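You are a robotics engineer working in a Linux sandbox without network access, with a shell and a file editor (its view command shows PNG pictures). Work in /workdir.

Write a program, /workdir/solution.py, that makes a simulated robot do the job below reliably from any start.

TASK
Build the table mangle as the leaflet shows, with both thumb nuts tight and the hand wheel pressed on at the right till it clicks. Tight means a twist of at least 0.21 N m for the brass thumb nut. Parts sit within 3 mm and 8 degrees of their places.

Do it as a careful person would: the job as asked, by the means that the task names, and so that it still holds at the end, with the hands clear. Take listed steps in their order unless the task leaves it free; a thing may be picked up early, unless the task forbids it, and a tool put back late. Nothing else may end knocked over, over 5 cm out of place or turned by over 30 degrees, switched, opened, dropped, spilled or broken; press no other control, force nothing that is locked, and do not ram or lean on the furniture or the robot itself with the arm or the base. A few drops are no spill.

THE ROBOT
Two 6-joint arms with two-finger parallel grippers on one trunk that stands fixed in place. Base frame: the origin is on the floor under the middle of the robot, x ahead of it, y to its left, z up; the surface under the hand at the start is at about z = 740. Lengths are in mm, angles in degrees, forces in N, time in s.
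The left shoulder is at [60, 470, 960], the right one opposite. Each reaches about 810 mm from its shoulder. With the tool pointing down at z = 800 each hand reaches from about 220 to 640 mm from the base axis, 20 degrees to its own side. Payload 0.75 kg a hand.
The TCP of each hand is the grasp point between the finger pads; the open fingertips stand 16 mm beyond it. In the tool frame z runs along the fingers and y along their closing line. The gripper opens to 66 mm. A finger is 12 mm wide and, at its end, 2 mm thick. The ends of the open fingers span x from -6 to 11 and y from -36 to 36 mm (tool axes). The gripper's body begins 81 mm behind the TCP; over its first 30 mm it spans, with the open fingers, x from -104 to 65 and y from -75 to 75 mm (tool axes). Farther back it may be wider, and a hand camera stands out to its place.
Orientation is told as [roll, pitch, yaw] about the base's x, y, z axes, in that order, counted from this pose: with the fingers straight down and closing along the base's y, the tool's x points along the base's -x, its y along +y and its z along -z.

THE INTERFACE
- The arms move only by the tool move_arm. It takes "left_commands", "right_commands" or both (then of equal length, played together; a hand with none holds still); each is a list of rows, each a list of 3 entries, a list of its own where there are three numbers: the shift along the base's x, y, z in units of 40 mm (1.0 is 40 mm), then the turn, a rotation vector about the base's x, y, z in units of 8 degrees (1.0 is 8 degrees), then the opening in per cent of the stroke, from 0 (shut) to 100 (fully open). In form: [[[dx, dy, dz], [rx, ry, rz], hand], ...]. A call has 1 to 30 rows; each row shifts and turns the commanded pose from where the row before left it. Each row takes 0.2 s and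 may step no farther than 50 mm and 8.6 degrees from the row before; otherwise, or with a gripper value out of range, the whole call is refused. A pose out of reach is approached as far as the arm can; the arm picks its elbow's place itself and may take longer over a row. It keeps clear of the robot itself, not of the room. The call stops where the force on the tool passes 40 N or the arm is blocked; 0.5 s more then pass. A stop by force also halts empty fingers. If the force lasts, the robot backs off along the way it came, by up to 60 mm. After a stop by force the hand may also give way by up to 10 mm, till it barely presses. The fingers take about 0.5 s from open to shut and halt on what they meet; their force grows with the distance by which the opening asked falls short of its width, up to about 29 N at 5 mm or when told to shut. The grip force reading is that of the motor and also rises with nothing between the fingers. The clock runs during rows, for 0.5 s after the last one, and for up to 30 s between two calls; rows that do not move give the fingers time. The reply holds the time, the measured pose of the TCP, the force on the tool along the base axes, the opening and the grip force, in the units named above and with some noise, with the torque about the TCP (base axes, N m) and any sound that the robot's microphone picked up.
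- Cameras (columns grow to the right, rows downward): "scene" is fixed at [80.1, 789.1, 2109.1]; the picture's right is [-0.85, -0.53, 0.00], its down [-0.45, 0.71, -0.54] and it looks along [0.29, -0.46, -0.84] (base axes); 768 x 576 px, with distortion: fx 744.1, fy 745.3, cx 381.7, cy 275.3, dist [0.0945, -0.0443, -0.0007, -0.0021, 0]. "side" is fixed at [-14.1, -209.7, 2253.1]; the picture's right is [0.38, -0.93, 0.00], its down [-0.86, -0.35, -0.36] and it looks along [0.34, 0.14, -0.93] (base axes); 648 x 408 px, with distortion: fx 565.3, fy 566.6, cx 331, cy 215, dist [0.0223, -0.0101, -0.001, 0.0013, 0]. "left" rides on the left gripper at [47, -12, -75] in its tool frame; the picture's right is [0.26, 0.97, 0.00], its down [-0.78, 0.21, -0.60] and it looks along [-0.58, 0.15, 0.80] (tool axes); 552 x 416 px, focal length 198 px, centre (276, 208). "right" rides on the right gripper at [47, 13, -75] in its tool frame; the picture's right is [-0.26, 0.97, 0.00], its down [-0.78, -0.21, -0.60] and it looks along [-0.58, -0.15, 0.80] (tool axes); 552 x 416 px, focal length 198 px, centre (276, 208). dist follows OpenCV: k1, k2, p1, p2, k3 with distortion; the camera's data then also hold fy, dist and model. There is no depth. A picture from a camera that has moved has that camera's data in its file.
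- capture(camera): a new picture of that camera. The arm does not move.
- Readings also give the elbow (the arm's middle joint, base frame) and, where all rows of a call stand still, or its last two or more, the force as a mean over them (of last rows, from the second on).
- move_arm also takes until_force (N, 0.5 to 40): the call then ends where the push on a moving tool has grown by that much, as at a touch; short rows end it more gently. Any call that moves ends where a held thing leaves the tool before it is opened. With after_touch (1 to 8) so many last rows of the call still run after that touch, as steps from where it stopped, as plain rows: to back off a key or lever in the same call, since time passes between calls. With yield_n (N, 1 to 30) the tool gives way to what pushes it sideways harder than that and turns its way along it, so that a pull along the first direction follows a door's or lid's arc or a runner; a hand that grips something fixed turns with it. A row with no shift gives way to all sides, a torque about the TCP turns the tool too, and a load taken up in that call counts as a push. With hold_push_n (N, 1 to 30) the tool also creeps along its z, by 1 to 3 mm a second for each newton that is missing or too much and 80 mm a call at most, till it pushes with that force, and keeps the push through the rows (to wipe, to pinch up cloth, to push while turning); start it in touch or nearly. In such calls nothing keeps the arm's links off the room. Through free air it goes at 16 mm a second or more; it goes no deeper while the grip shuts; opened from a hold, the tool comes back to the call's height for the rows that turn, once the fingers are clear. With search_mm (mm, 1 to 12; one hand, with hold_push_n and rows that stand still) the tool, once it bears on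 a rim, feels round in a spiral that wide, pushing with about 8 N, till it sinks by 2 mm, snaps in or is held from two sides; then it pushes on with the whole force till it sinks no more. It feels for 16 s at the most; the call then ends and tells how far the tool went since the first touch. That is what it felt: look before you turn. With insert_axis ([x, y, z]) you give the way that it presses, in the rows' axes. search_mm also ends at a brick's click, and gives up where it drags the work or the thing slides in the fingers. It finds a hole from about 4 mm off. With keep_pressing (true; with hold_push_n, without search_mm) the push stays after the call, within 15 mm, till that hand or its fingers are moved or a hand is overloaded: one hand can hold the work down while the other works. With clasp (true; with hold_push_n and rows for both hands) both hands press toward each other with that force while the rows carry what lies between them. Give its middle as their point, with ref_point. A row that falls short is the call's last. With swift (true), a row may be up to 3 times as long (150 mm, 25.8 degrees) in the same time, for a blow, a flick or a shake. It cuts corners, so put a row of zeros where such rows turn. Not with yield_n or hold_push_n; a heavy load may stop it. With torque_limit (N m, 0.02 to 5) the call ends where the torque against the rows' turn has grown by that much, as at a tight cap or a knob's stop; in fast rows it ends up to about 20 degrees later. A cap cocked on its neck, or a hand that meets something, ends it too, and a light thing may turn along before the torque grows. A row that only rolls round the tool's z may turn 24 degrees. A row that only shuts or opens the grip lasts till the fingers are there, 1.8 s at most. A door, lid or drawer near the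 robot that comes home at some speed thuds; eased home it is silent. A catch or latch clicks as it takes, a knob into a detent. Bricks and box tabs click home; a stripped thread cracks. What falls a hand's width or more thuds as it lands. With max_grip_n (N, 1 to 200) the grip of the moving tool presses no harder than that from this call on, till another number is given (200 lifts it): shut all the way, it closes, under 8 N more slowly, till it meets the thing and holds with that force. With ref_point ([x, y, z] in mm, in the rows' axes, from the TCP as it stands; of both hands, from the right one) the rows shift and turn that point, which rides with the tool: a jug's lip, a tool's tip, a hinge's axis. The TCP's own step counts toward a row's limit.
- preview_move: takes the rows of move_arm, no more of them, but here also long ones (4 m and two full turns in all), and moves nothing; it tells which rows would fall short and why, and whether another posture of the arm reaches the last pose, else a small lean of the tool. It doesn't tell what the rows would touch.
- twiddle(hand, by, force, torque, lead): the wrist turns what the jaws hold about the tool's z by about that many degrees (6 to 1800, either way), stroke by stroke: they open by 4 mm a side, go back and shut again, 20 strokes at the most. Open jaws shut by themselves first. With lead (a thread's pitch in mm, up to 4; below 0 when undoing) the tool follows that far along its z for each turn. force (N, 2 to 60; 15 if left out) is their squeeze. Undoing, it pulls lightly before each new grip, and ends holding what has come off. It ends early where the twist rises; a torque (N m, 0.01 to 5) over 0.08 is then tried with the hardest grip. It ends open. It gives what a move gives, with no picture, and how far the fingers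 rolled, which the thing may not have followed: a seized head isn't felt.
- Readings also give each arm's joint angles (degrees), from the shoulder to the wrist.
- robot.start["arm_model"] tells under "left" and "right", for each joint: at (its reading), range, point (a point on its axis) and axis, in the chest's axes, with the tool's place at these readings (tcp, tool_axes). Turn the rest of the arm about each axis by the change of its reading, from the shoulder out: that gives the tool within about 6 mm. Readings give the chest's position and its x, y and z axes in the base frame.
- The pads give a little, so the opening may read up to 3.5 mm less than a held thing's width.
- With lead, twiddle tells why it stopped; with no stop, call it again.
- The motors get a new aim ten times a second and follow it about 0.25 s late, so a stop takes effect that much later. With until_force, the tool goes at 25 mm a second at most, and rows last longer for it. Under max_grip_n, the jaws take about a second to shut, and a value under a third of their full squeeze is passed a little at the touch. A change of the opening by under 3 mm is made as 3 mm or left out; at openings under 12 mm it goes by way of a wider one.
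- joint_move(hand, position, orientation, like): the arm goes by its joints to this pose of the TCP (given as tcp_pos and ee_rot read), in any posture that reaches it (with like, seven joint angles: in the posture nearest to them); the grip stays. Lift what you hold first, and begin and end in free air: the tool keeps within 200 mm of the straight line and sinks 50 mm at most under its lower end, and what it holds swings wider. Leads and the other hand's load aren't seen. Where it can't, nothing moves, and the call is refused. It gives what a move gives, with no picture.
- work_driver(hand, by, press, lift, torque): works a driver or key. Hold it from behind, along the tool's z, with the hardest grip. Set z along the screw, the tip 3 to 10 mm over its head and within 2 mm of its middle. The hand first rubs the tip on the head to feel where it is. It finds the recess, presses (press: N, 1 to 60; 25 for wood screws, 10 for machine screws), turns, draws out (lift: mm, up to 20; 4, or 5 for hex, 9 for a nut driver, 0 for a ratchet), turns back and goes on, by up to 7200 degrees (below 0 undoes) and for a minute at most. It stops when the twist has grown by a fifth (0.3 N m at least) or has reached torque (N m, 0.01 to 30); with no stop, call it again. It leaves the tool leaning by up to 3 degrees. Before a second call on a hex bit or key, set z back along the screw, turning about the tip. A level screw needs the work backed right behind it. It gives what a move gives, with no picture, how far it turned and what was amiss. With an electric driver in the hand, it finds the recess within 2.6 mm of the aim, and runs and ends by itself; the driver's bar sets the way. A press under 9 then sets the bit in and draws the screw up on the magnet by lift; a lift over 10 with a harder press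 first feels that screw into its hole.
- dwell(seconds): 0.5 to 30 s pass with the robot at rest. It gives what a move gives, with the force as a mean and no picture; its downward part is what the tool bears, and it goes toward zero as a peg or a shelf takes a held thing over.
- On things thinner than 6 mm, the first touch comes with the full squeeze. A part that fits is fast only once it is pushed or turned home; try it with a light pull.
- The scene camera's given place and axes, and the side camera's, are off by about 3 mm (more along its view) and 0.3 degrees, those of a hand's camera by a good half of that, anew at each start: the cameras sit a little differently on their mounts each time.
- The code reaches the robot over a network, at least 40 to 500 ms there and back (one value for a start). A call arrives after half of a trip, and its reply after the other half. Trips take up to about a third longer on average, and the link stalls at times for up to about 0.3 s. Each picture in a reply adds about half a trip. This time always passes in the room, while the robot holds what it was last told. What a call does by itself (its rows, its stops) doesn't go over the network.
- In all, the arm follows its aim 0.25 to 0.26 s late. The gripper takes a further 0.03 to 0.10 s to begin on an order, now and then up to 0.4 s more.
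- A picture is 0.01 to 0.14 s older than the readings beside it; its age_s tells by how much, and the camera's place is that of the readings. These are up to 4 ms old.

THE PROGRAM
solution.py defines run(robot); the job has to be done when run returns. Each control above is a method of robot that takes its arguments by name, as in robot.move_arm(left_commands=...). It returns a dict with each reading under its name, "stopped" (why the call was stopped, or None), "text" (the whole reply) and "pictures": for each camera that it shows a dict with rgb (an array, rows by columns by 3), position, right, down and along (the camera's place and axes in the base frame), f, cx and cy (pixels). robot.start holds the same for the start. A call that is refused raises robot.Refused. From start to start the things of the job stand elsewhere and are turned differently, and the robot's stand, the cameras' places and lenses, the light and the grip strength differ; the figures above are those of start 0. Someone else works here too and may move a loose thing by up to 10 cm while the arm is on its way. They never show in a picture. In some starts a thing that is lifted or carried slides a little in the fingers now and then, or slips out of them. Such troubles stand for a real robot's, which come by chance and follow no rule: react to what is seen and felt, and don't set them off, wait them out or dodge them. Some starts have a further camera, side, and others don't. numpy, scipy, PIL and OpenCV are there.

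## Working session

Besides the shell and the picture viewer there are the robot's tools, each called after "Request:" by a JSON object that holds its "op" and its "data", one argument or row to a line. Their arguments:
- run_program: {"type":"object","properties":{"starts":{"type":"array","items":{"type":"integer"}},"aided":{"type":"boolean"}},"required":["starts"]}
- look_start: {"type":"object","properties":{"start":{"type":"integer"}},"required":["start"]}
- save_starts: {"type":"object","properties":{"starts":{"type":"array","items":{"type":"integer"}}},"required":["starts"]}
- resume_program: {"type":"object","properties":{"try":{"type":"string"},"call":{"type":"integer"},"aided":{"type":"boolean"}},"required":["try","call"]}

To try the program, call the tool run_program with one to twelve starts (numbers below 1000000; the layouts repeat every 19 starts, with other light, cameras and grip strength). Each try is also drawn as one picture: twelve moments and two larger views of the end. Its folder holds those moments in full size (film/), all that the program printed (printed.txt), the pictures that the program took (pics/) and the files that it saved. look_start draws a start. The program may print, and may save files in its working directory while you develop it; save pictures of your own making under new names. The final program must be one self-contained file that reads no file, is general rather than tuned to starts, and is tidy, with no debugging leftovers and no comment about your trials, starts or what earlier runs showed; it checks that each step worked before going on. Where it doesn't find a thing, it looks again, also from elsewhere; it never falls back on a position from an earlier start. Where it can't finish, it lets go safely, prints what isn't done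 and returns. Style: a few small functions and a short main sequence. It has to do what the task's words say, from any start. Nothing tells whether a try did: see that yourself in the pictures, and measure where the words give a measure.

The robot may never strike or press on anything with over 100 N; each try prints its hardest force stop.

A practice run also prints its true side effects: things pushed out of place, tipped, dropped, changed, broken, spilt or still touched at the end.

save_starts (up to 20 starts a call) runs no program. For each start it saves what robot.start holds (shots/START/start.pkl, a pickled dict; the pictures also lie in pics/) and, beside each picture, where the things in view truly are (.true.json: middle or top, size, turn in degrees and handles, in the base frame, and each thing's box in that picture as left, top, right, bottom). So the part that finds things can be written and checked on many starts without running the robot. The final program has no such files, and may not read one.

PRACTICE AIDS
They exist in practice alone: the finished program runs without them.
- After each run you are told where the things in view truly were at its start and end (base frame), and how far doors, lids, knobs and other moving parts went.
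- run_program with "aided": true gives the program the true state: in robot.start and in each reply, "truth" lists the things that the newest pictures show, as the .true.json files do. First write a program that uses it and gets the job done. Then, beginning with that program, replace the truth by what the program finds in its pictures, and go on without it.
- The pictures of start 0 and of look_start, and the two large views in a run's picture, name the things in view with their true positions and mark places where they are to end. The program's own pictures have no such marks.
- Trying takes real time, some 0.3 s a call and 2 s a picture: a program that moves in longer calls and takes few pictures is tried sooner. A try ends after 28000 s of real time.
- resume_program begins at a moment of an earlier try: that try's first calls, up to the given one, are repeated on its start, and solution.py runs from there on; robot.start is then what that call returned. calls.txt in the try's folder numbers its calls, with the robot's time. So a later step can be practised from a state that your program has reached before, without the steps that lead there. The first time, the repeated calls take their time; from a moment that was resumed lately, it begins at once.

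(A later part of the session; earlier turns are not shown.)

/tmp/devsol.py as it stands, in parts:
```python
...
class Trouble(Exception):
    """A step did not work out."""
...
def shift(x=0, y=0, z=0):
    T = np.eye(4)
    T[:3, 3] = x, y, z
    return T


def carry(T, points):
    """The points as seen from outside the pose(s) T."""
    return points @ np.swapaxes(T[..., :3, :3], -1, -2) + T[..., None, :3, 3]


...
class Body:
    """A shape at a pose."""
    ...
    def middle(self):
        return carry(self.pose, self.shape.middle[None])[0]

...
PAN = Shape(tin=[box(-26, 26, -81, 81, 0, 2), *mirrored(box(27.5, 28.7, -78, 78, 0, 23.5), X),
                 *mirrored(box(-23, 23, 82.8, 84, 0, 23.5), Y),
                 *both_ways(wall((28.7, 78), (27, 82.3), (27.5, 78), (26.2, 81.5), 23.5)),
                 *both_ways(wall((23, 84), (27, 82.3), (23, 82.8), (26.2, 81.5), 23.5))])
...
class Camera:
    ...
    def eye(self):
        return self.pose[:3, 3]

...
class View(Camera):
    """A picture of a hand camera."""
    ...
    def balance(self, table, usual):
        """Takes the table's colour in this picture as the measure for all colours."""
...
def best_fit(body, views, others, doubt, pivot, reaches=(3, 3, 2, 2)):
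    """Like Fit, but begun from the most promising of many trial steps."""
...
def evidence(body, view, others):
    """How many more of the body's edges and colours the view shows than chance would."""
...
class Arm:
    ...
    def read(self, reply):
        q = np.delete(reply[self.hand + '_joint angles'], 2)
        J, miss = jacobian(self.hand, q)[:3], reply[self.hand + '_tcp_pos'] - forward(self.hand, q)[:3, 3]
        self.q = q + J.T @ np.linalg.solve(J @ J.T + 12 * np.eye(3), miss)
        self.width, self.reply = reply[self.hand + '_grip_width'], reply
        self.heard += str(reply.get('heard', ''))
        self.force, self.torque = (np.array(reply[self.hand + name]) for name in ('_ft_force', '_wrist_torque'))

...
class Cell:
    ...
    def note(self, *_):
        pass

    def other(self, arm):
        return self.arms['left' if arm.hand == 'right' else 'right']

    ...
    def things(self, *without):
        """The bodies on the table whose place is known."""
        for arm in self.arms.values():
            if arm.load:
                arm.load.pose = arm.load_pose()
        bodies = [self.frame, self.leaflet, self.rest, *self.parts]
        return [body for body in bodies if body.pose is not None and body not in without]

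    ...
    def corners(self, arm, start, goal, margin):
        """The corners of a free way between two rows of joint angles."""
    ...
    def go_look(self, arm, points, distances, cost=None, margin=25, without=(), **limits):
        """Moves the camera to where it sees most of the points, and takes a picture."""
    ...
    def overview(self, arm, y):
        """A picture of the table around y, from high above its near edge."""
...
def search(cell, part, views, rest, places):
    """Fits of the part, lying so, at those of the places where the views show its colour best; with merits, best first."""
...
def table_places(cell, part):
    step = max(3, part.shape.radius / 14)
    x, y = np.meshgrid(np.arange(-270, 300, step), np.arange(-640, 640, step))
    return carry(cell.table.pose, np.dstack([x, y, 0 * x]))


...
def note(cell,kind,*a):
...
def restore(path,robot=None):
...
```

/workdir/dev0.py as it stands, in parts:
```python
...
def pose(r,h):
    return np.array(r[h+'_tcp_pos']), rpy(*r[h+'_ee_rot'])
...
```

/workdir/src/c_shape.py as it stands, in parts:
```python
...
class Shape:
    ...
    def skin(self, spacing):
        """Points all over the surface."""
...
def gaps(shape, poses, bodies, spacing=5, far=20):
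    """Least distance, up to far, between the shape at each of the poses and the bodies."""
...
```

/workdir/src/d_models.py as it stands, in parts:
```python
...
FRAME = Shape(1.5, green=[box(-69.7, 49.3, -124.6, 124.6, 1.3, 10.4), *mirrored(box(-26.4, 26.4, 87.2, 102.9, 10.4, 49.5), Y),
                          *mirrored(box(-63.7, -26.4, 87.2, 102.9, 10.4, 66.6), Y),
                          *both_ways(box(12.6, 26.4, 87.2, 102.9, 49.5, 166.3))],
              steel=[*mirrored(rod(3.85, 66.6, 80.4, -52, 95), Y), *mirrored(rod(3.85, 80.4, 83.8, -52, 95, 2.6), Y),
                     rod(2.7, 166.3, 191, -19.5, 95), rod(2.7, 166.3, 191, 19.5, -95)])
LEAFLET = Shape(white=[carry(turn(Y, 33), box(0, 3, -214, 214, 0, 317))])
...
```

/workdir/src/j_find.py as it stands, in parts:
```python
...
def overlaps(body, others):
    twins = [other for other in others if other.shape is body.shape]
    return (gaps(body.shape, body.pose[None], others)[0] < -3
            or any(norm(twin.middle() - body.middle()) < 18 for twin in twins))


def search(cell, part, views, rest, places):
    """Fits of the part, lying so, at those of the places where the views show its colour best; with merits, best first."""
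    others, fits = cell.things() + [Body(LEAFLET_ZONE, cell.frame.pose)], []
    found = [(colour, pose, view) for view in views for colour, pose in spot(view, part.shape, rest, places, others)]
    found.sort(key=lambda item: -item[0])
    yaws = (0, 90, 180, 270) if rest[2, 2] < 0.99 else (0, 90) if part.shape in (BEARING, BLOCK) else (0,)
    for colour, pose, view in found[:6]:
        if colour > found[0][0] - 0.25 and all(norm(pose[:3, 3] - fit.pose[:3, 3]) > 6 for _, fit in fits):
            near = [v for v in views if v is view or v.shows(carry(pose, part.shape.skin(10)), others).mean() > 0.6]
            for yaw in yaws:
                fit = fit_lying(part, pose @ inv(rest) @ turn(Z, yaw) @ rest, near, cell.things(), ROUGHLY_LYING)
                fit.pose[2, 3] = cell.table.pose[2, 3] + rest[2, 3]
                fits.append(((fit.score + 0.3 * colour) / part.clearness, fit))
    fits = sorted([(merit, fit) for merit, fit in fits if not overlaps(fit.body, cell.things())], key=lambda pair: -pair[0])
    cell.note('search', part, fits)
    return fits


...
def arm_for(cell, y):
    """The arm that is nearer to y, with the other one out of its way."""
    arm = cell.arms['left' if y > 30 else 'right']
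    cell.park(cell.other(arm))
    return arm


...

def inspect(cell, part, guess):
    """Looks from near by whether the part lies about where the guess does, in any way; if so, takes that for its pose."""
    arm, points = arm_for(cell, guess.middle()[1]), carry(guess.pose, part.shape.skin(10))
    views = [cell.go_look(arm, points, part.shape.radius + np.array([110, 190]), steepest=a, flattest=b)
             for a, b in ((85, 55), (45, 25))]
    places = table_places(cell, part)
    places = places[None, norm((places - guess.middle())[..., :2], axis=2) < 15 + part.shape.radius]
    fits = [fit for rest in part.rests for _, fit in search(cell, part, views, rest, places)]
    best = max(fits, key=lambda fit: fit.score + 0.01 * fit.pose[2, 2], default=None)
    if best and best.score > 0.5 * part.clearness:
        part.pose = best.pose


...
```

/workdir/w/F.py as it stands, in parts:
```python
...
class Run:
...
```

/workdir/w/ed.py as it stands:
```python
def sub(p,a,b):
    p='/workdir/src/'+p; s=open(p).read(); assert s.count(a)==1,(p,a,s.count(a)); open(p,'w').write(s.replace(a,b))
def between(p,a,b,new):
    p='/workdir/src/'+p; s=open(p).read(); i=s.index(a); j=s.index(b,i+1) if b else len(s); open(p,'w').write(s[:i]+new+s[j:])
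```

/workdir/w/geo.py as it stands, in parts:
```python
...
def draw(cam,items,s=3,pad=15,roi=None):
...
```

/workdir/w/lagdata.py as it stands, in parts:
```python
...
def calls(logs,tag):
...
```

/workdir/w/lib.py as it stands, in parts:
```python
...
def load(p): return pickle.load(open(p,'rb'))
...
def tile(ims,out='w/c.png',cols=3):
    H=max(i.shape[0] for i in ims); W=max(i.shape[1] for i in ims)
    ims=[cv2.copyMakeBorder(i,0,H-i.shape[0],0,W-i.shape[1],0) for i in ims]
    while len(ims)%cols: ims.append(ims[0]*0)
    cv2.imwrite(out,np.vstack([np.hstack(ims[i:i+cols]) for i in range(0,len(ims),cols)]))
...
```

```bash
cd /workdir; python - <<'EOF'
from PIL import Image
ims=[Image.open(f'runs/052_start63/pics/{n}_left.png') for n in (303,323,325,347)]
o=Image.new('RGB',(1104,832))
for i,m in enumerate(ims): o.paste(m,(552*(i%2),416*(i//2)))
o.save('/tmp/a.jpg',quality=88)
EOF
sed -n '/^class Rec/,/^def recorded/p;/^def recorded/,$p' w/hooks.py | head -50; python - <<'EOF'
import pickle
L=pickle.load(open('/workdir/runs/052_start63/log.pkl','rb'))
print(type(L),len(L)); 
for k in list(range(301,306))+list(range(321,328))+list(range(343,349)):
    e=L[k]; r=e[-1] if isinstance(e,(tuple,list)) else e
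    if isinstance(r,dict): print(k,e[0] if isinstance(e,(tuple,list)) else '',r.get('t'),r.get('left_tcp_pos'),r.get('left_grip_width'),r.get('left_grip_force'),r.get('left_ft_force'),r.get('heard'))
EOF
```

```text
class Rec:
    def __init__(s,robot):
        s._r=robot; s.start=robot.start; s.Refused=robot.Refused; s.log=[('start',{},s.pack(robot.start))]; s.n=0; s.t=0; s.truth=robot.start.get('truth')
    def pack(s,r):
        r=dict(r)
        if r.get('pictures'): r['pictures']={k:{**p,'rgb':cv2.imencode('.png',p['rgb'],[cv2.IMWRITE_PNG_COMPRESSION,1])[1]} for k,p in r['pictures'].items() if k in SIDE}
        return r
    def __getattr__(s,name):
        def call(**kw):
            try: r=getattr(s._r,name)(**kw)
            except s.Refused as e: s.log.append((name,kw,{'refused':str(e)})); say('REFUSED',name,e,np.array(kw.get('like',0))); raise
            s.n+=1; s.t=r.get('t',s.t); s.log.append((name,kw,s.pack(r)))
            if r.get('heard') or r.get('stopped'): say('EVENT',r.get('heard'),r.get('stopped'))
            if r.get('truth'): s.truth=r['truth']
            return r
        return call
def recorded(body):
def recorded(body):
    def run(robot):
        R=robot if type(robot).__name__=='Replay' else Rec(robot); globals()['ROBOT']=R; t=time.process_time()
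        try: body(R)
        except Exception: traceback.print_exc(file=sys.stdout)
        print('cpu',round(time.process_time()-t),'calls',R.n)
        if R is not robot: pickle.dump(R.log,open('log.pkl','wb')); pickle.dump(FITS,open('fits.pkl','wb')); print('\n'*3000)
    return run
def say(*a): print(f'[{ROBOT.n} {ROBOT.t:.0f}s]',*a,flush=True)
def desc(o):
    T=o.way[-1]@o.grip; q=o.arm.joints(np.array(o.way)@o.grip,o.bend)
    return f"{o.kind}:{o.arm.hand[0]} c{o.cost:.1f} w{o.width:.0f} t{np.degrees(np.arccos(-T[2,2])):.0f} az{np.degrees(np.arctan2(T[1,2],T[0,2])):.0f}{'v^'[int(T[2,0]>0)]} L{leeway(q).min():.0f} z{o.way[-1][2,3]-740:.0f}"+(' >'+desc(o.taker) if o.taker else '')
SHEET=[]
def note(cell,kind,*a):
    if kind=='search': say('search',a[0].name,[round(m,2) for m,_ in a[1][:4]],a[1] and round(a[1][0][1].score,2),a[1] and xyz(a[1][0][1].pose))
    elif kind=='move': say(desc(a[0]))
    elif len(a)==3 and isinstance(a[2],Fit):
        body,view,fit=a; say(kind,getattr(body,'name',''),view.hand,f'{fit.score:.2f} {fit.met}',fit.step,'sd',np.sqrt(np.diag(inv(fit.weight))))
        b=body if kind=='frame' else fit.body
        try: SHEET.append(draw(view,[b],cell.things(body),size=330,pad=25,text=f'{ROBOT.n} {kind} {fit.score:.2f}'))
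        except Exception as e: pass
    else: say(kind,*a)
Cell.note=note
def flush_sheet(name):
    if SHEET: tile(SHEET[:25],f'sheet_{name}.jpg',5); del SHEET[:25]
    if SHEET: flush_sheet(name+'b')
def snapshot(cell,k):
    names={id(p):i for i,p in enumerate(cell.parts)}
    arms={h:{**{n:v for n,v in a.__dict__.items() if n not in('robot','load','reply')},'load':names.get(id(a.load))} for h,a in cell.arms.items()}
    parts=[{n:v for n,v in p.__dict__.items() if n in('pose','in_tool','held_width','seated','last_seen','turns_done')}|{'tracing':p.tracing and (tuple(p.tracing.shape),p.tracing.pose)} for p in cell.parts]
    pickle.dump(dict(arms=arms,parts=parts,frame=cell.frame.pose,rest=cell.rest.pose,home=cell.rest_home,k=k,n=ROBOT.n,start=START),open(f'snap_{k}.pkl','wb')); say('== SNAP',k)
def restore(path,robot=None):
    import types
<class 'list'> 1337
301 move_arm 426.1 [528.5, 324.2, 772.8] 30.4 0.0 [0.2, 0.6, 1.2] None
302 move_arm 427.1 [531.0, 323.6, 775.6] 30.4 0.1 [2.9, -1.3, -1.6] None
303 move_arm 428.4 [530.9, 323.6, 775.8] 15.8 29.4 [2.2, -1.6, 0.4] None
304 capture None None None None None None
305 move_arm 430.4 [531.9, 323.9, 810.7] 0.0 20.2 [-0.1, -0.3, -2.1] None
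321 capture None None None None None None
322 move_arm 461.5 [527.0, 323.6, 774.0] 30.0 0.0 [-0.2, -0.2, 0.9] None
323 move_arm 463.3 [527.0, 323.7, 773.5] 15.6 29.2 [-0.8, 0.3, 2.4] None
324 capture None None None None None None
325 move_arm 465.2 [528.2, 325.4, 806.5] 4.3 0.0 [-0.3, -0.7, -1.1] None
326 capture None None None None None None
327 move_arm 466.8 [528.7, 325.6, 808.5] 0.0 22.8 [-0.9, 0.4, -2.1] None
343 capture None None None None None None
344 move_arm 496.7 [525.9, 325.5, 774.2] 30.0 0.1 [-2.4, 1.1, 1.3] None
345 move_arm 498.0 [526.6, 325.4, 774.4] 15.8 29.0 [-3.1, 0.1, 2.1] None
346 capture None None None None None None
347 move_arm 499.9 [524.7, 326.3, 803.7] 15.8 28.9 [0.9, -0.3, -4.0] None
348 capture None None None None None NoneTraceback (most recent call last):
  File "<stdin>", line 2, in <module>
    fp = builtins.open(filename, "rb")
FileNotFoundError: [Errno 2] No such file or directory: 'runs/052_start63/pics/303_left.png'
```

View /tmp/a.jpg

```text
The path /tmp/a.jpg does not exist. Please provide a valid path.
```

```bash
cd /workdir; python - <<'EOF'
from PIL import Image
ims=[Image.open(f'runs/052_start63/pics/{n}_left.png') for n in (304,324,326,348)]
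o=Image.new('RGB',(1104,832))
for i,m in enumerate(ims): o.paste(m,(552*(i%2),416*(i//2)))
o.save('/tmp/a.jpg',quality=88)
EOF
```

```text
Traceback (most recent call last):
  File "<stdin>", line 2, in <module>
FileNotFoundError: [Errno 2] No such file or directory: 'runs/052_start63/pics/304_left.png'
```

View /tmp/a.jpg

```text
The path /tmp/a.jpg does not exist. Please provide a valid path.
```

```bash
cd /workdir; cat > w/pics.py <<'EOF'
"pics.py RUN n n n ... : raw hand pictures of these calls into /tmp/a.jpg"
import sys,pickle,cv2,numpy as np
L=[e for e in pickle.load(open(f'/workdir/runs/{sys.argv[1]}/log.pkl','rb')) if 'refused' not in e[2]]
ims=[cv2.imdecode(list(L[int(n)][2]['pictures'].values())[0]['rgb'],1)[...,::-1].copy() for n in sys.argv[2:]]
for m,n in zip(ims,sys.argv[2:]): cv2.putText(m,n,(5,20),0,0.7,(0,255,255),2)
ims+=[ims[0]*0]*(len(ims)%2)
cv2.imwrite('/tmp/a.jpg',np.vstack([np.hstack(ims[i:i+2]) for i in range(0,len(ims),2)]))
EOF
python w/pics.py 052_start63 303 323 325 347
```

```text
(no output)
```

View /tmp/a.jpg

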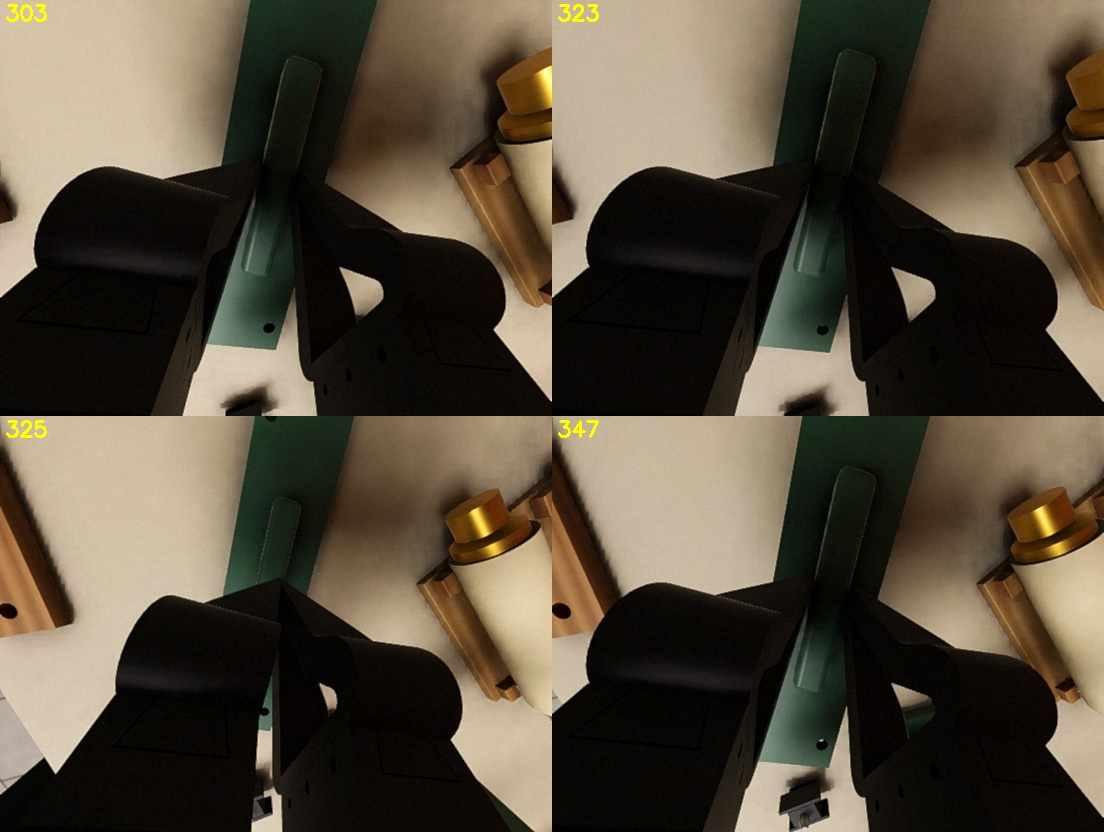

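```bash
cd /workdir; cat w/F.py w/S.py w/rp.py; sed -n '/^def restore/,/^def begin/p;/^def begin/,$p' w/hooks.py | head -30; sed -n '/^class Camera/,/^def outline/p' src/e_vision.py; grep -n "^def draw" -A3 w/hooks.py | cut -c1-200
```

```text
"offline access to recorded fits"
exec(open('/workdir/w/S.py').read()); load=lambda p:pickle.load(open(p,'rb'))
PARTS=make_parts()
class Run:
    def __init__(s,run):
        s.name=run; s.calls=[e for e in load(f'/workdir/runs/{run}/log.pkl') if 'refused' not in e[2]]; s.fits=load(f'/workdir/runs/{run}/fits.pkl')
    def view(s,f,first=True):
        v=View.__new__(View); v.__dict__.update(f['view']); v.rgb=np.float32(cv2.imdecode(s.calls[v.n][2]['pictures'][v.hand]['rgb'],1)); v.shares={}
        if first: v.pose=v.first_pose
        logs=np.log(cv2.GaussianBlur(v.rgb,(0,0),0.6)+6); v.tones=np.float32(np.dstack([logs[...,0]-logs[...,1],logs[...,2]-logs[...,1],logs[...,1]])-v.level)
        return v
    def screens(s,f):
        return ([] if f['kind']=='frame' else [Body(FRAME,f['frame'])])+[Body(p.shape,T) for i,(p,T) in enumerate(zip(PARTS,f['poses'])) if T is not None and i!=f['part']]
    def grasps(s):
        "lists: loose fits, then held fits / events"
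        out=[]; loose=[]
        for f in s.fits:
            if f['kind']=='loose': loose=(loose+[f])[-2:]
            elif f['kind']=='width': out.append((loose,[]))
            elif out and f['kind'] in('held','poke','frame','misfit'): out[-1][1].append(f)
        return out
    def truth(s,f):
        L=[t for t in s.calls[f['view']['n']][2].get('truth') or [] if SH.get(t['name']) is PARTS[f['part']].shape]
        m=Body(PARTS[f['part']].shape,f['pose']).middle()
        return min(L,key=lambda t:norm(t['centre']-m),default=None)
"load dev build offline; usage: exec, then c,k=restore(path)"
import sys,os,types
os.system('cd /workdir && python w/build.py dev >/dev/null && cp solution.py /tmp/devsol.py')
exec(compile(open('/tmp/devsol.py').read(),'/tmp/devsol.py','exec'))
ROBOT=types.SimpleNamespace(n=0,t=0)
def step_of(c,k):
    s=steps()[k]; return pick_part(c,s),[(cost,c.frame.pose@np.array(w)) for cost,w in s.ways],c.frame.pose@s.seat
"replay a run with its own solution.py; usage: rp.py run [patchfile]"
import sys,os,pickle,cv2,types
run_dir='/workdir/runs/'+sys.argv[1]; os.makedirs('/tmp/rp',exist_ok=True); os.chdir('/tmp/rp')
exec(compile(open(run_dir+'/solution.py').read(),'solution.py','exec'))
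_f=open('/workdir/w/fake.py').read(); load=lambda p:pickle.load(open(p,'rb')); exec(_f[_f.index('class Replay'):])
if len(sys.argv)>2: exec(open('/workdir/'+sys.argv[2]).read())
run(Replay(run_dir+'/log.pkl'))
def restore(path,robot=None):
    import types
    S=pickle.load(open(path,'rb')); c=Cell(types.SimpleNamespace(start=S['start'])); c.robot=robot; globals()['START']=S['start']
    for p,d in zip(c.parts,S['parts']):
        p.__dict__.update(d)
        if p.tracing: p.tracing=Body(Tracing(*p.tracing[0]),p.tracing[1])
    for h,a in c.arms.items():
        a.__dict__.update({n:v for n,v in S['arms'][h].items() if n not in('band','wound','wound_doubt')}); a.robot=robot; robot and a.read(robot.start); a.aim=S['arms'][h].get('aim',forward(h,a.q)); a.load=None if a.load is None else c.parts[a.load]
    c.frame.pose=c.table.pose=S['frame']; c.rest.pose=S['rest']; c.rest_home=S.get('home',S['rest']); c.unseen=[Body(LEAFLET_ZONE,c.frame.pose)]
    if robot: robot.n=S['n']
    return c,S['k']
def begin(robot,resume=None):
def begin(robot,resume=None):
    if resume: return restore(resume,robot)
    globals()['START']={**{k:v for k,v in robot.start.items() if k!='pictures'},'pictures':{h:{**robot.start['pictures'][h],'rgb':None} for h in SIDE}}
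    c=Cell(robot); c.find_frame(); say('frame',xyz(c.frame.pose),len(c.sightings),[a.errors for a in c.arms.values()]); del SHEET[:]
    find_parts(c); return c,0
FITS=[]; _note=Cell.note; _look=Cell.look
def look2(cell,arm):
    v=_look(cell,arm); v.level=arm.table_tone; v.first_pose=v.pose; v.n=ROBOT.n; return v
def note2(cell,kind,*a):
    if len(a)==3 and isinstance(a[2],Fit):
        body,v,fit=a; arm=cell.arms[v.hand]
        FITS.append(dict(n=ROBOT.n,kind=kind,name=getattr(body,'name','frame'),part=cell.parts.index(body) if body in cell.parts else -1,before=body.pose,pose=fit.pose,score=fit.score,
            view={k:x for k,x in v.__dict__.items() if k not in('rgb','tones','shares')},poses=[p.pose for p in cell.parts],frame=cell.frame.pose,rest=cell.rest.pose,tool=arm.tool()))
    elif kind in('width','poke','misfit'): FITS.append(dict(n=ROBOT.n,kind=kind))
    _note(cell,kind,*a)
Cell.note=note2; Cell.look=look2
class Camera:
    """A hand camera at a pose of the tool, with the fingers before it."""

    def __init__(self, arm, tool):
        self.focal, self.centre, self.in_tool, self.width = arm.focal, arm.centre, arm.camera_in_tool(), arm.width
        self.pose = tool @ self.in_tool

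    def tool(self):
        return self.pose @ inv(self.in_tool)

    def eye(self):
        return self.pose[:3, 3]

    def pixels(self, points):
        local = carry(inv(self.pose), points)
        return self.focal * local[..., :2] / np.maximum(local[..., 2:], 1e-3) + self.centre

    def rays(self, pixels):
        """Rays of unit depth through the pixels."""
        return np.c_[(pixels - self.centre) / self.focal, np.ones(len(pixels))] @ self.pose[:3, :3].T

    def shows(self, points, others=()):
        """Which points lie in the picture, hidden neither by the hand nor by other bodies."""
        pixels = self.pixels(points)
        seen = (pixels > 4).all(1) & (pixels < 2 * self.centre - [5, 28]).all(1)
        for body in [Body(FINGER, T) for T in finger_poses(self.tool(), self.width)] + list(others):
            i = np.flatnonzero(seen)
            rays, to = points[i] - self.eye(), body.middle() - self.eye()
            i = i[norm(np.cross(unit(rays), to), axis=1) < body.shape.radius]
            if len(i):
                seen[i] = body.cast(self.eye(), points[i] - self.eye())[0] > 0.995
        return seen


def camera_pose(picture):
    T = shift(*picture['position'])
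    T[:3, :3] = Rotation.from_matrix(np.transpose([picture[k] for k in ('right', 'down', 'along')])).as_matrix()
    return T


class View(Camera):
    """A picture of a hand camera."""

    def __init__(self, arm, picture):
        super().__init__(arm, arm.tool())
        self.hand, self.q, self.rgb = arm.hand, arm.q, np.float32(picture['rgb'])
        self.as_read = inv(forward(self.hand, self.q)) @ camera_pose(picture)
        self.pose = arm.drift @ self.pose_with(arm.errors)
        self.tones, self.shares = None, {}

    def pose_with(self, errors):
        """The camera's pose, given the arm's errors: those of the joints, the camera's mount and the base."""
        return shift(*errors[12:]) @ forward(self.hand, self.q + errors[:6]) @ self.as_read @ pose_of(errors[6:12])

    def balance(self, table, usual):
        """Takes the table's colour in this picture as the measure for all colours."""
        spots = carry(table, np.array(list(itertools.product(range(-220, 160, 8), range(-450, 450, 8), [0]))))
        logs = np.log(cv2.GaussianBlur(self.rgb, (0, 0), 0.6) + 6)
        tones = np.dstack([logs[..., 0] - logs[..., 1], logs[..., 2] - logs[..., 1], logs[..., 1]])
        found = sample(tones, np.vstack([self.pixels(spots[self.shows(spots)]), self.centre])[None])[0]
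        found = found[found[:, 2] > np.percentile(found[:, 2], 90) - 0.4]
        level = np.median(found, axis=0) if len(found) > 100 else np.zeros(3)
        if usual is not None:
            level = np.r_[usual[:2], level[2] if abs(level - usual)[:2].max() < 0.05 and len(found) > 100 else usual[2]]
        self.tones = np.float32(tones - level)
        return level

    def share(self, colour):
        """How much each pixel looks like the colour, from 0 to 1."""
        if colour not in self.shares:
            centre, spread = np.float32(COLOURS[colour])
            self.shares[colour] = 1 / (1 + (((self.tones - centre) / spread) ** 2).sum(2) ** 3 / 8)
        return self.shares[colour]


def outline(view, body, others, reach):
```

```bash
cd /workdir; cat >> w/F.py <<'EOF'
def view_at(R,c,n):
    "the view of call n, with the cell's arms set as they were"
    r=next(R.calls[k][2] for k in range(n,-1,-1) if 'left_tcp_pos' in R.calls[k][2])
    for a in c.arms.values(): a.read(r); a.drift=np.eye(4); a.load=None
    (h,p),=R.calls[n][2]['pictures'].items(); a=c.arms[h]
    v=View(a,{**p,'rgb':cv2.imdecode(p['rgb'],1)}); v.balance(c.table.pose,a.table_tone); return v
EOF
grep -n "def draw" -A12 w/*.py | grep hooks | cut -c1-220; cat > /tmp/t1.py <<'EOF'
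exec(open('/workdir/w/F.py').read())
R=Run('052_start72'); c,_=restore('/workdir/runs/052_start72/snap_100.pkl'); part=[p for p in c.parts if p.shape is PAN][0]; part.pose=None
def fit_propped(cell, part, pose, views):
    body = Body(part.shape, shift(z=8) @ pose)
    size = np.ptp(part.shape.corners, axis=0)
    for scale in (1, 0.6, 0.3):
        pivot = body.pose @ shift(*part.shape.corners.mean(0))
        doubt = scale * np.r_[7, 7, 7, np.degrees(np.arctan2(15, np.sqrt(size @ size - size ** 2)))]
        fit = best_fit(body, views, cell.things(), doubt, pivot, (5, 3, 2, 2))
        body = fit.body
    return fit
ims=[]
for end in (147,154,162,175,182):
    ns=[n for n in range(end,0,-1) if R.calls[n][0]=='capture'][:2]; views=[view_at(R,c,n) for n in ns]
    places=table_places(c,part); places=places[None,norm((places-[576,-265,0])[...,:2],axis=2)<15+part.shape.radius]
    best=None
    for rest in part.rests:
        f=search(c,part,views,rest,places)[0][1]; t=time.time(); g=fit_propped(c,part,f.pose,views)
        print('   ->',round(g.score,2),g.met,g.body.middle(),g.pose[:3,2]*57,'low',round(carry(g.pose,part.shape.corners)[:,2].min(),1),'ev',[round(sum(evidence(x.body,v,c.things()) for v in views)) for x in (f,g)],round(time.time()-t,1))
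        if best is None or g.score>best.score: best=g
    ims+=[draw(v,[best.body],c.things(),size=330,pad=25) for v in views]
tile(ims,'/tmp/a.jpg',4)
EOF
python /tmp/t1.py | sed -E 's/\[ +/[/g; s/ +/ /g' | grep -v search
```

```text
w/hooks.py:4:_src=open('/workdir/w/P.py').read(); exec(_src[_src.index('def draw('):])
w/hooks.py-5-class Rec:
w/hooks.py-6-    def __init__(s,robot):
w/hooks.py-7-        s._r=robot; s.start=robot.start; s.Refused=robot.Refused; s.log=[('start',{},s.pack(robot.start))]; s.n=0; s.t=0; s.truth=robot.start.get('truth')
w/hooks.py-8-    def pack(s,r):
w/hooks.py-9-        r=dict(r)
w/hooks.py-10-        if r.get('pictures'): r['pictures']={k:{**p,'rgb':cv2.imencode('.png',p['rgb'],[cv2.IMWRITE_PNG_COMPRESSION,1])[1]} for k,p in r['pictures'].items() if k in SIDE}
w/hooks.py-11-        return r
w/hooks.py-12-    def __getattr__(s,name):
w/hooks.py-13-        def call(**kw):
w/hooks.py-14-            try: r=getattr(s._r,name)(**kw)
w/hooks.py-15-            except s.Refused as e: s.log.append((name,kw,{'refused':str(e)})); say('REFUSED',name,e,np.array(kw.get('like',0))); raise
w/hooks.py-16-            s.n+=1; s.t=r.get('t',s.t); s.log.append((name,kw,s.pack(r)))
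 -> 0.52 559 [573.5 -265.8 764.6] [1.3 -5.9 56.7] low 743.9 ev [84, 298] 1.7
 -> 0.34 319 [572.9 -292.3 779.5] [55.8 11.8 0.9] low 746.9 ev [-44, -81] 1.9
 -> 0.5 384 [574.3 -265.9 764.4] [0.2 6.5 -56.6] low 742.7 ev [98, 169] 2.7
 -> 0.48 541 [576.2 -266.6 762.8] [-2.5 -7.7 56.4] low 738.8 ev [-52, 174] 1.8
 -> 0.31 264 [575.2 -279.8 774.5] [55.2 14.3 0.3] low 736.7 ev [38, 36] 1.5
 -> 0.5 462 [574.6 -266.7 762.9] [-1.3 7. -56.5] low 740.7 ev [-82, 169] 1.6
 -> 0.47 584 [574.7 -264.9 763.7] [-0.8 -6.1 56.7] low 742.5 ev [256, 308] 1.7
 -> 0.37 363 [575.7 -286.3 785.3] [55. 11.7 -9.2] low 735.4 ev [-75, 66] 1.5
 -> 0.51 437 [574.4 -265.5 763.7] [0.7 6.5 -56.6] low 741.9 ev [117, 206] 1.5
 -> 0.52 537 [574.9 -266.4 763.4] [0.9 -6.6 56.6] low 741.7 ev [-5, 206] 1.7
 -> 0.16 91 [581.9 -288. 770.4] [52.9 -6. 20.4] low 732.2 ev [-70, -110] 1.5
 -> 0.5 423 [575.8 -268.3 761.8] [-1.6 6.9 -56.6] low 739.6 ev [-62, 148] 1.6
 -> 0.47 553 [579.9 -270.3 757.3] [-1.1 -6.9 56.6] low 734.9 ev [34, 190] 1.7
 -> 0.22 148 [571.2 -235.2 780.2] [14.2 55.1 3. ] low 746.8 ev [-158, -214] 1.6
 -> 0.48 523 [575.9 -266.9 761.6] [-1.4 6. -56.7] low 740.7 ev [-12, 141] 1.6
```

View /tmp/a.jpg

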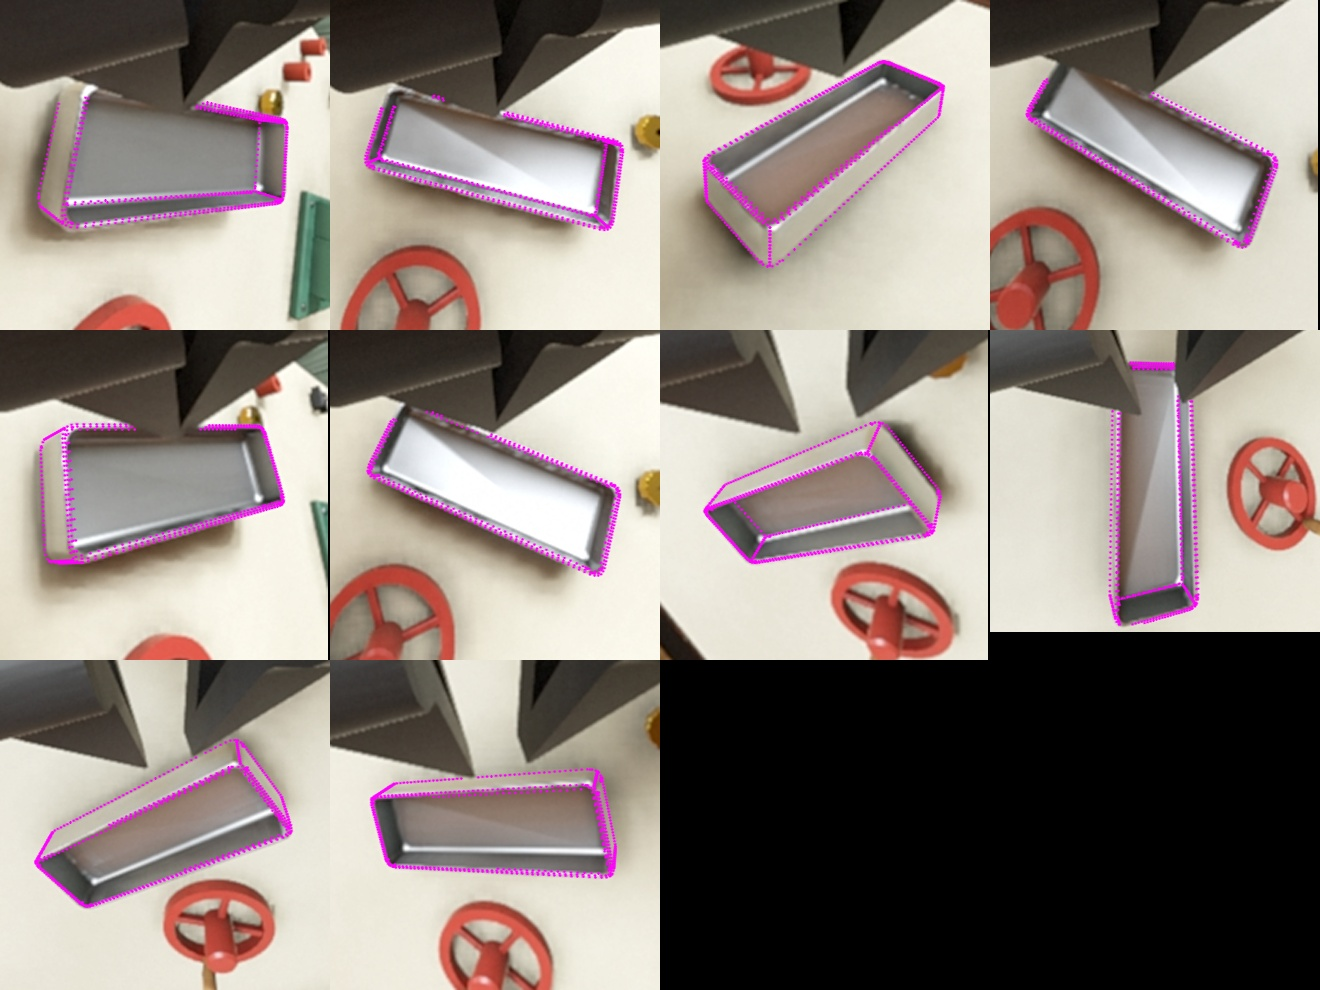

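```bash
cd /workdir; cat > /tmp/e1.py <<'EOF'
exec(open('/workdir/w/ed.py').read())
sub('j_find.py',"                fit.pose[2, 3] = cell.table.pose[2, 3] + rest[2, 3]\n","                fit.pose[2, 3] = pose[2, 3]\n")
sub('j_find.py','''    twins = [other for other in others if other.shape is body.shape]
    return (gaps(body.shape, body.pose[None], others)[0] < -3
''','''    """Whether the body takes up the place of another one that it could be mistaken for."""
    alike = [other for other in others if body.shape.colours[0] in other.shape.colours or other.shape in (FRAME, LEAFLET)]
    twins = [other for other in others if other.shape is body.shape]
    return (gaps(body.shape, body.pose[None], alike)[0] < -3
''')
t=open('/workdir/src/j_find.py').read()
t=t[:t.index('def inspect(')]+'''def fit_propped(cell, body, views):
    """Fits a part that lies about where the body does, but may be raised and tilted by things under it."""
    size = np.ptp(body.shape.corners, axis=0)
    doubt = np.r_[7, 7, 7, np.degrees(np.arctan2(15, np.sqrt(size @ size - size ** 2)))]
    for scale, lift in ((1, 5), (0.6, 0), (0.3, 0)):
        body = Body(body.shape, shift(z=lift) @ body.pose)
        fit = best_fit(body, views, cell.things(), scale * doubt, body.pose @ shift(*body.shape.corners.mean(0)), (5, 3, 2, 2))
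        body = fit.body
    return fit


def inspect(cell, part, guess):
    """Looks from near by whether the part lies about where the guess does, in any way; if so, takes that for its pose."""
    arm, points = arm_for(cell, guess.middle()[1]), carry(guess.pose, part.shape.skin(10))
    views = [cell.go_look(arm, points, part.shape.radius + np.array([110, 190]), steepest=a, flattest=b)
             for a, b in ((85, 55), (45, 25))]

    def merit(fit):
        return sum(evidence(fit.body, view, cell.things()) for view in views)

    places = table_places(cell, part, LEVELS)
    places = places[None, norm((places - guess.middle())[..., :2], axis=2) < 15 + part.shape.radius]
    found = [[fit for _, fit in search(cell, part, views, rest, places)] for rest in part.rests]
    if flat := [max(fits, key=merit) for fits in found if fits]:
        best, propped = max(flat, key=merit), max((fit_propped(cell, fit.body, views) for fit in flat), key=merit)
        cell.note('flat', part, views[1], best)
        cell.note('propped', part, views[1], propped)
        cell.note('merits', round(merit(best)), round(merit(propped)), best.expected, best.body.middle(), propped.body.middle())
        if merit(propped) > merit(best) + 0.08 * best.expected and not overlaps(propped.body, cell.things()):
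            best = propped
            best.pose[2, 3] += max(cell.table.pose[2, 3] - carry(best.pose, part.shape.skin(4))[:, 2].min(), 0)
        if best.score > 0.5 * part.clearness:
            part.pose = best.pose


def find_again(cell, part):
    """Looks for a part that has gone, first around where it was last seen."""
    views, tried = [], []
    for offset in (0, -90, 90, -200, 200, -400, 400):
        y = int(np.clip(part.last_seen[1] + offset, -330, 480))
        views.append(cell.overview(arm_for(cell, y), y))
        for merit, fit in search(cell, part, views[-2:], part.rests[0], table_places(cell, part, LEVELS)):
            if merit > max(0.7 - 0.07 * len(views), 0.45) and all(norm(fit.body.middle() - place) > 20 for place in tried):
                tried.append(fit.body.middle())
                with contextlib.suppress(NoWay):
                    inspect(cell, part, fit.body)
                if part.pose is not None:
                    return
    raise Trouble(f'the {part.name} was not found')
'''
open('/workdir/src/j_find.py','w').write(t)
EOF
python /tmp/e1.py; cat src/d_models.py; sed -n '/^class Shape/,/^class Body/p' src/c_shape.py | head -60; grep -n "^COLOURS" -A8 src/e_vision.py
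```

```text
# ---------------------------------------------------------------- the robot and the things

# A finger's y counts outward from its pad.
FINGER = Shape(hand=[np.vstack([box(-2.5, 8, 0, 2.5, 16, 16), box(-6, 11.5, 1, 8, 0, 0),
                                box(-22, 19, 4.5, 23, -40, -40)]),
                     box(-25, 22, 5, 27, -74, -40), axle(13, 5, 26) + [18, 0, -52]])
PALM = {hand: Shape(hand=[box(-26, 26, -76, 76, -105, -73), box(-39, 39, -45, 45, -140, -73),
                          box(38, 66, 12 * s - 12, 12 * s + 12, -96, -72),
                          box(-113, -39, -28, 28, -140, -95), box(-38, 38, -38, 38, -235, -140)])
        for hand, s in SIDE.items()}
UPPER_LINK = Shape(hand=[box(-45, 45, -50, 50, 40, 340), box(0, 100, -50, 50, 260, 340)])
FORE_LINK = Shape(hand=[box(-38, 38, -42, 42, -40, 320)])
PLATFORM = Body(Shape(hand=[box(-300, 185, -700, 700, 0, 840)]), np.eye(4))
TABLE = Shape(table=[box(-272, 450, -700, 700, -100, 0)])


def finger_poses(tool, width):
    out = np.eye(4) + np.multiply.outer(width / 2, shift(y=1) - np.eye(4))
    return [tool @ out, tool @ np.diag([1., -1, 1, 1]) @ out]


def both_ways(points):
    return [piece for half in mirrored(points, X) for piece in mirrored(half, Y)]


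def wall(a, b, inner_a, inner_b, height):
    return np.array([[*corner, z] for corner in (a, b, inner_a, inner_b) for z in (0, height)])


# The frame's origin lies on the table, midway between the slots; y runs along the rollers.
# Each part has the frame's axes as it sits in the mangle, but for the wheel, whose axis is z.
FRAME = Shape(1.5, green=[box(-69.7, 49.3, -124.6, 124.6, 1.3, 10.4), *mirrored(box(-26.4, 26.4, 87.2, 102.9, 10.4, 49.5), Y),
                          *mirrored(box(-63.7, -26.4, 87.2, 102.9, 10.4, 66.6), Y),
                          *both_ways(box(12.6, 26.4, 87.2, 102.9, 49.5, 166.3))],
              steel=[*mirrored(rod(3.85, 66.6, 80.4, -52, 95), Y), *mirrored(rod(3.85, 80.4, 83.8, -52, 95, 2.6), Y),
                     rod(2.7, 166.3, 191, -19.5, 95), rod(2.7, 166.3, 191, 19.5, -95)])
LEAFLET = Shape(white=[carry(turn(Y, 33), box(0, 3, -214, 214, 0, 317))])
LEAFLET_ZONE = Shape(white=[np.vstack([box(95, 450, -620, 50, 0, 0), box(260, 450, -620, 50, 280, 280)])])
REST = Shape(wood=[box(-74, 74, -70, 70, 0, 8), *both_ways(box(17, 27, 52, 68, 8, 15)),
                   *both_ways(box(57.5, 67.5, 52, 68, 8, 15))])
PAN = Shape(tin=[box(-26, 26, -81, 81, 0, 2), *mirrored(box(27.5, 28.7, -78, 78, 0, 23.5), X),
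                 *mirrored(box(-23, 23, 82.8, 84, 0, 23.5), Y),
                 *both_ways(wall((28.7, 78), (27, 82.3), (27.5, 78), (26.2, 81.5), 23.5)),
                 *both_ways(wall((23, 84), (27, 82.3), (23, 82.8), (26.2, 81.5), 23.5))])
BEARING = Shape(1, wood=[box(-11.9, 11.9, -8.75, 8.75, 0, 14.8), *mirrored(box(-17.8, 17.8, 8.75, 12.45, 0, 14.8), Y),
                         *mirrored(box(5.7, 11.9, -8.75, 8.75, 14.8, 26.7), X),
                         *both_ways(box(5.7, 17.8, 8.75, 12.45, 14.8, 26.7))])
GREY_ROLLER = Shape(grey=[axle(20, -75, 75)], steel=[axle(4.9, -137, 111), axle(3.5, -141, -137, 4.9),
                                                      *mirrored(axle(12.3, 75, 81, 4.9), Y)])
CREAM_ROLLER = Shape(brass=[*mirrored(axle(11.8, 75, 103), Y), *mirrored(axle(16.9, 75, 82), Y),
                            *mirrored(axle(16.9, 82, 85.8, 11.8), Y)], cream=[axle(20, -75.2, 75.2)])
ROLLERS = GREY_ROLLER, CREAM_ROLLER
BLOCK = Shape(1, black=[box(-11.9, 11.9, -8.8, 8.8, 0, 19.4), *mirrored(box(-17.9, 17.9, 8.8, 12.5, 5.7, 19.4), Y)],
              steel=[rod(3.85, 19.4, 25.5), rod(3.85, 25.5, 28.9, tip=2.6)])
BUFFER = Shape(0.5, red=[rod(10.9, 0, 24.4)], hole=[rod(4.5, 0, 24.4)])
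BAR = Shape(1, green=[box(-28.1, 28.1, -111.9, 111.9, 0, 8.1), box(-8, 8, -47, 47, 8.1, 25.5)],
            hole=[rod(3.6, 0, 8.1, -19.5, 95), rod(3.6, 0, 8.1, 19.5, -95)])
NUT = Shape(0.6, brass=[rod(7.85, 0, 6.2), rod(13.4, 6.2, 17.1)], hole=[rod(3, 0, 17.1)])
BOARD = Shape(1, wood=[box(-21, 21, -110.2, 110.2, 0, 11.8)], hole=mirrored(rod(4.6, 0, 11.8, 0, 95), Y))
RIM = np.vstack([carry(turn(Z, a), box(37, 46.3, 0, 0, 0, 9.5)) for a in (0, 22.5)])
WHEEL = Shape(red=[rod(11.7, 0, 33.5), *carry(turn(Z, np.arange(16) * 22.5), RIM),
                   *carry(turn(Z, np.arange(4) * 90), box(11, 37.5, -2.7, 2.7, 1.9, 6.8))],
              wood=[rod(5.3, 9.5, 32, 40.7)])
class Shape:
    """Convex solids, each with a colour, their edges rounded. A 'hole' only adds its rim to the outline."""

    def __init__(self, rounding=0, **colours):
        solids = [(ConvexHull(p), colour) for colour, group in colours.items() for p in group]
        edges = [(*edge, colour) for hull, colour in solids for edge in self.edges_of(hull)]
        self.points, self.along, self.face_a, self.face_b, self.edge_colour = map(np.array, zip(*edges))
        bluntness = (self.face_a * self.face_b).sum(1, keepdims=True)
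        self.sharp = bluntness[:, 0] < 0.85
        self.rounding = rounding * (self.sharp & (self.edge_colour != 'hole'))[:, None]
        self.cores = self.points - self.rounding * (self.face_a + self.face_b) / (1 + bluntness)
        self.hulls, names = zip(*[s for s in solids if s[1] != 'hole'])
        self.colours = np.array(names + ('',))
        planes = [np.unique(hull.equations.round(4), axis=0) for hull in self.hulls]
        self.planes = np.array([np.resize(p, (max(map(len, planes)), 4)) for p in planes])
        self.plane_counts = [len(p) for p in planes]
        self.low = np.array([hull.min_bound for hull in self.hulls])
        self.high = np.array([hull.max_bound for hull in self.hulls])
        self.corners = box(*np.c_[self.low.min(0), self.high.max(0)].ravel())
        self.middle = self.corners.mean(0)
        self.radius = norm(self.corners[0] - self.middle)
        self.skins = {}

    @staticmethod
    def edges_of(hull):
        """Samples along the edges: place, direction and the normals of both faces."""
        normals, spacing = hull.equations[:, :3], np.clip(hull.area ** 0.5 / 25, 2, 4)
        for f, (corners, neighbours) in enumerate(zip(hull.simplices, hull.neighbors)):
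            for k, g in enumerate(neighbours):
                if g > f and normals[f] @ normals[g] < 0.9999:
                    a, b = hull.points[np.delete(corners, k)]
                    count = max(1, round(norm(b - a) / spacing))
                    for t in (np.arange(count) + 0.5) / count:
                        yield a + t * (b - a), unit(b - a), normals[f], normals[g]

    def skin(self, spacing):
        """Points all over the surface."""
        if spacing not in self.skins:
            cloud = [hull.points for hull in self.hulls] + [self.points[self.edge_colour != 'hole']]
            for a, b, c in (hull.points[t] for hull in self.hulls for t in hull.simplices):
                u, v = np.meshgrid(*[np.linspace(0, 1, int(1.5 * norm(e - a) / spacing) + 2) for e in (b, c)])
                cloud.append(a + np.outer(u[u + v <= 1], b - a) + np.outer(v[u + v <= 1], c - a))
            cloud = np.vstack(cloud)
            self.skins[spacing] = cloud[np.unique(cloud // spacing, axis=0, return_index=True)[1]]
        return self.skins[spacing]

    def gap(self, points, far):
        """Distance of the points from the shape, up to far; negative inside."""
        gap = np.full(len(points), float(far))
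        near = np.flatnonzero(((points > self.corners[0] - far) & (points < self.corners[-1] + far)).all(1))
        for planes, count, low, high in zip(self.planes, self.plane_counts, self.low, self.high):
            i = near[((points[near] > low - far) & (points[near] < high + far)).all(1)]
            if len(i):
                gap[i] = np.minimum(gap[i], (points[i] @ planes[:count, :3].T + planes[:count, 3]).max(1))
        return gap

    def cast(self, eye, rays):
        """Where the rays first meet the shape: multiple of the ray, colour and normal."""
        rays = np.where(abs(rays) < 1e-9, 1e-9, rays)
        a, b = (self.low - eye) / rays[:, None], (self.high - eye) / rays[:, None]
4:COLOURS = {'green': ((-0.52, -0.16, -1.0), (0.22, 0.2, 1.0)),
5-           'red': ((1.1, -0.13, -1.7), (0.5, 0.35, 1.5)),
6-           'wood': ((0.37, -0.46, -1.1), (0.19, 0.24, 1.3)),
7-           'brass': ((0.36, -1.22, -0.8), (0.38, 0.4, 1.3)),
8-           'black': ((-0.02, 0.1, -1.8), (0.15, 0.18, 0.75)),
9-           'grey': ((-0.05, 0.13, -0.9), (0.1, 0.09, 0.55)),
10-           'tin': ((0.0, 0.14, -0.6), (0.14, 0.08, 0.8))}
11-Tracing = collections.namedtuple('Tracing', 'points normals inner')
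12-
```

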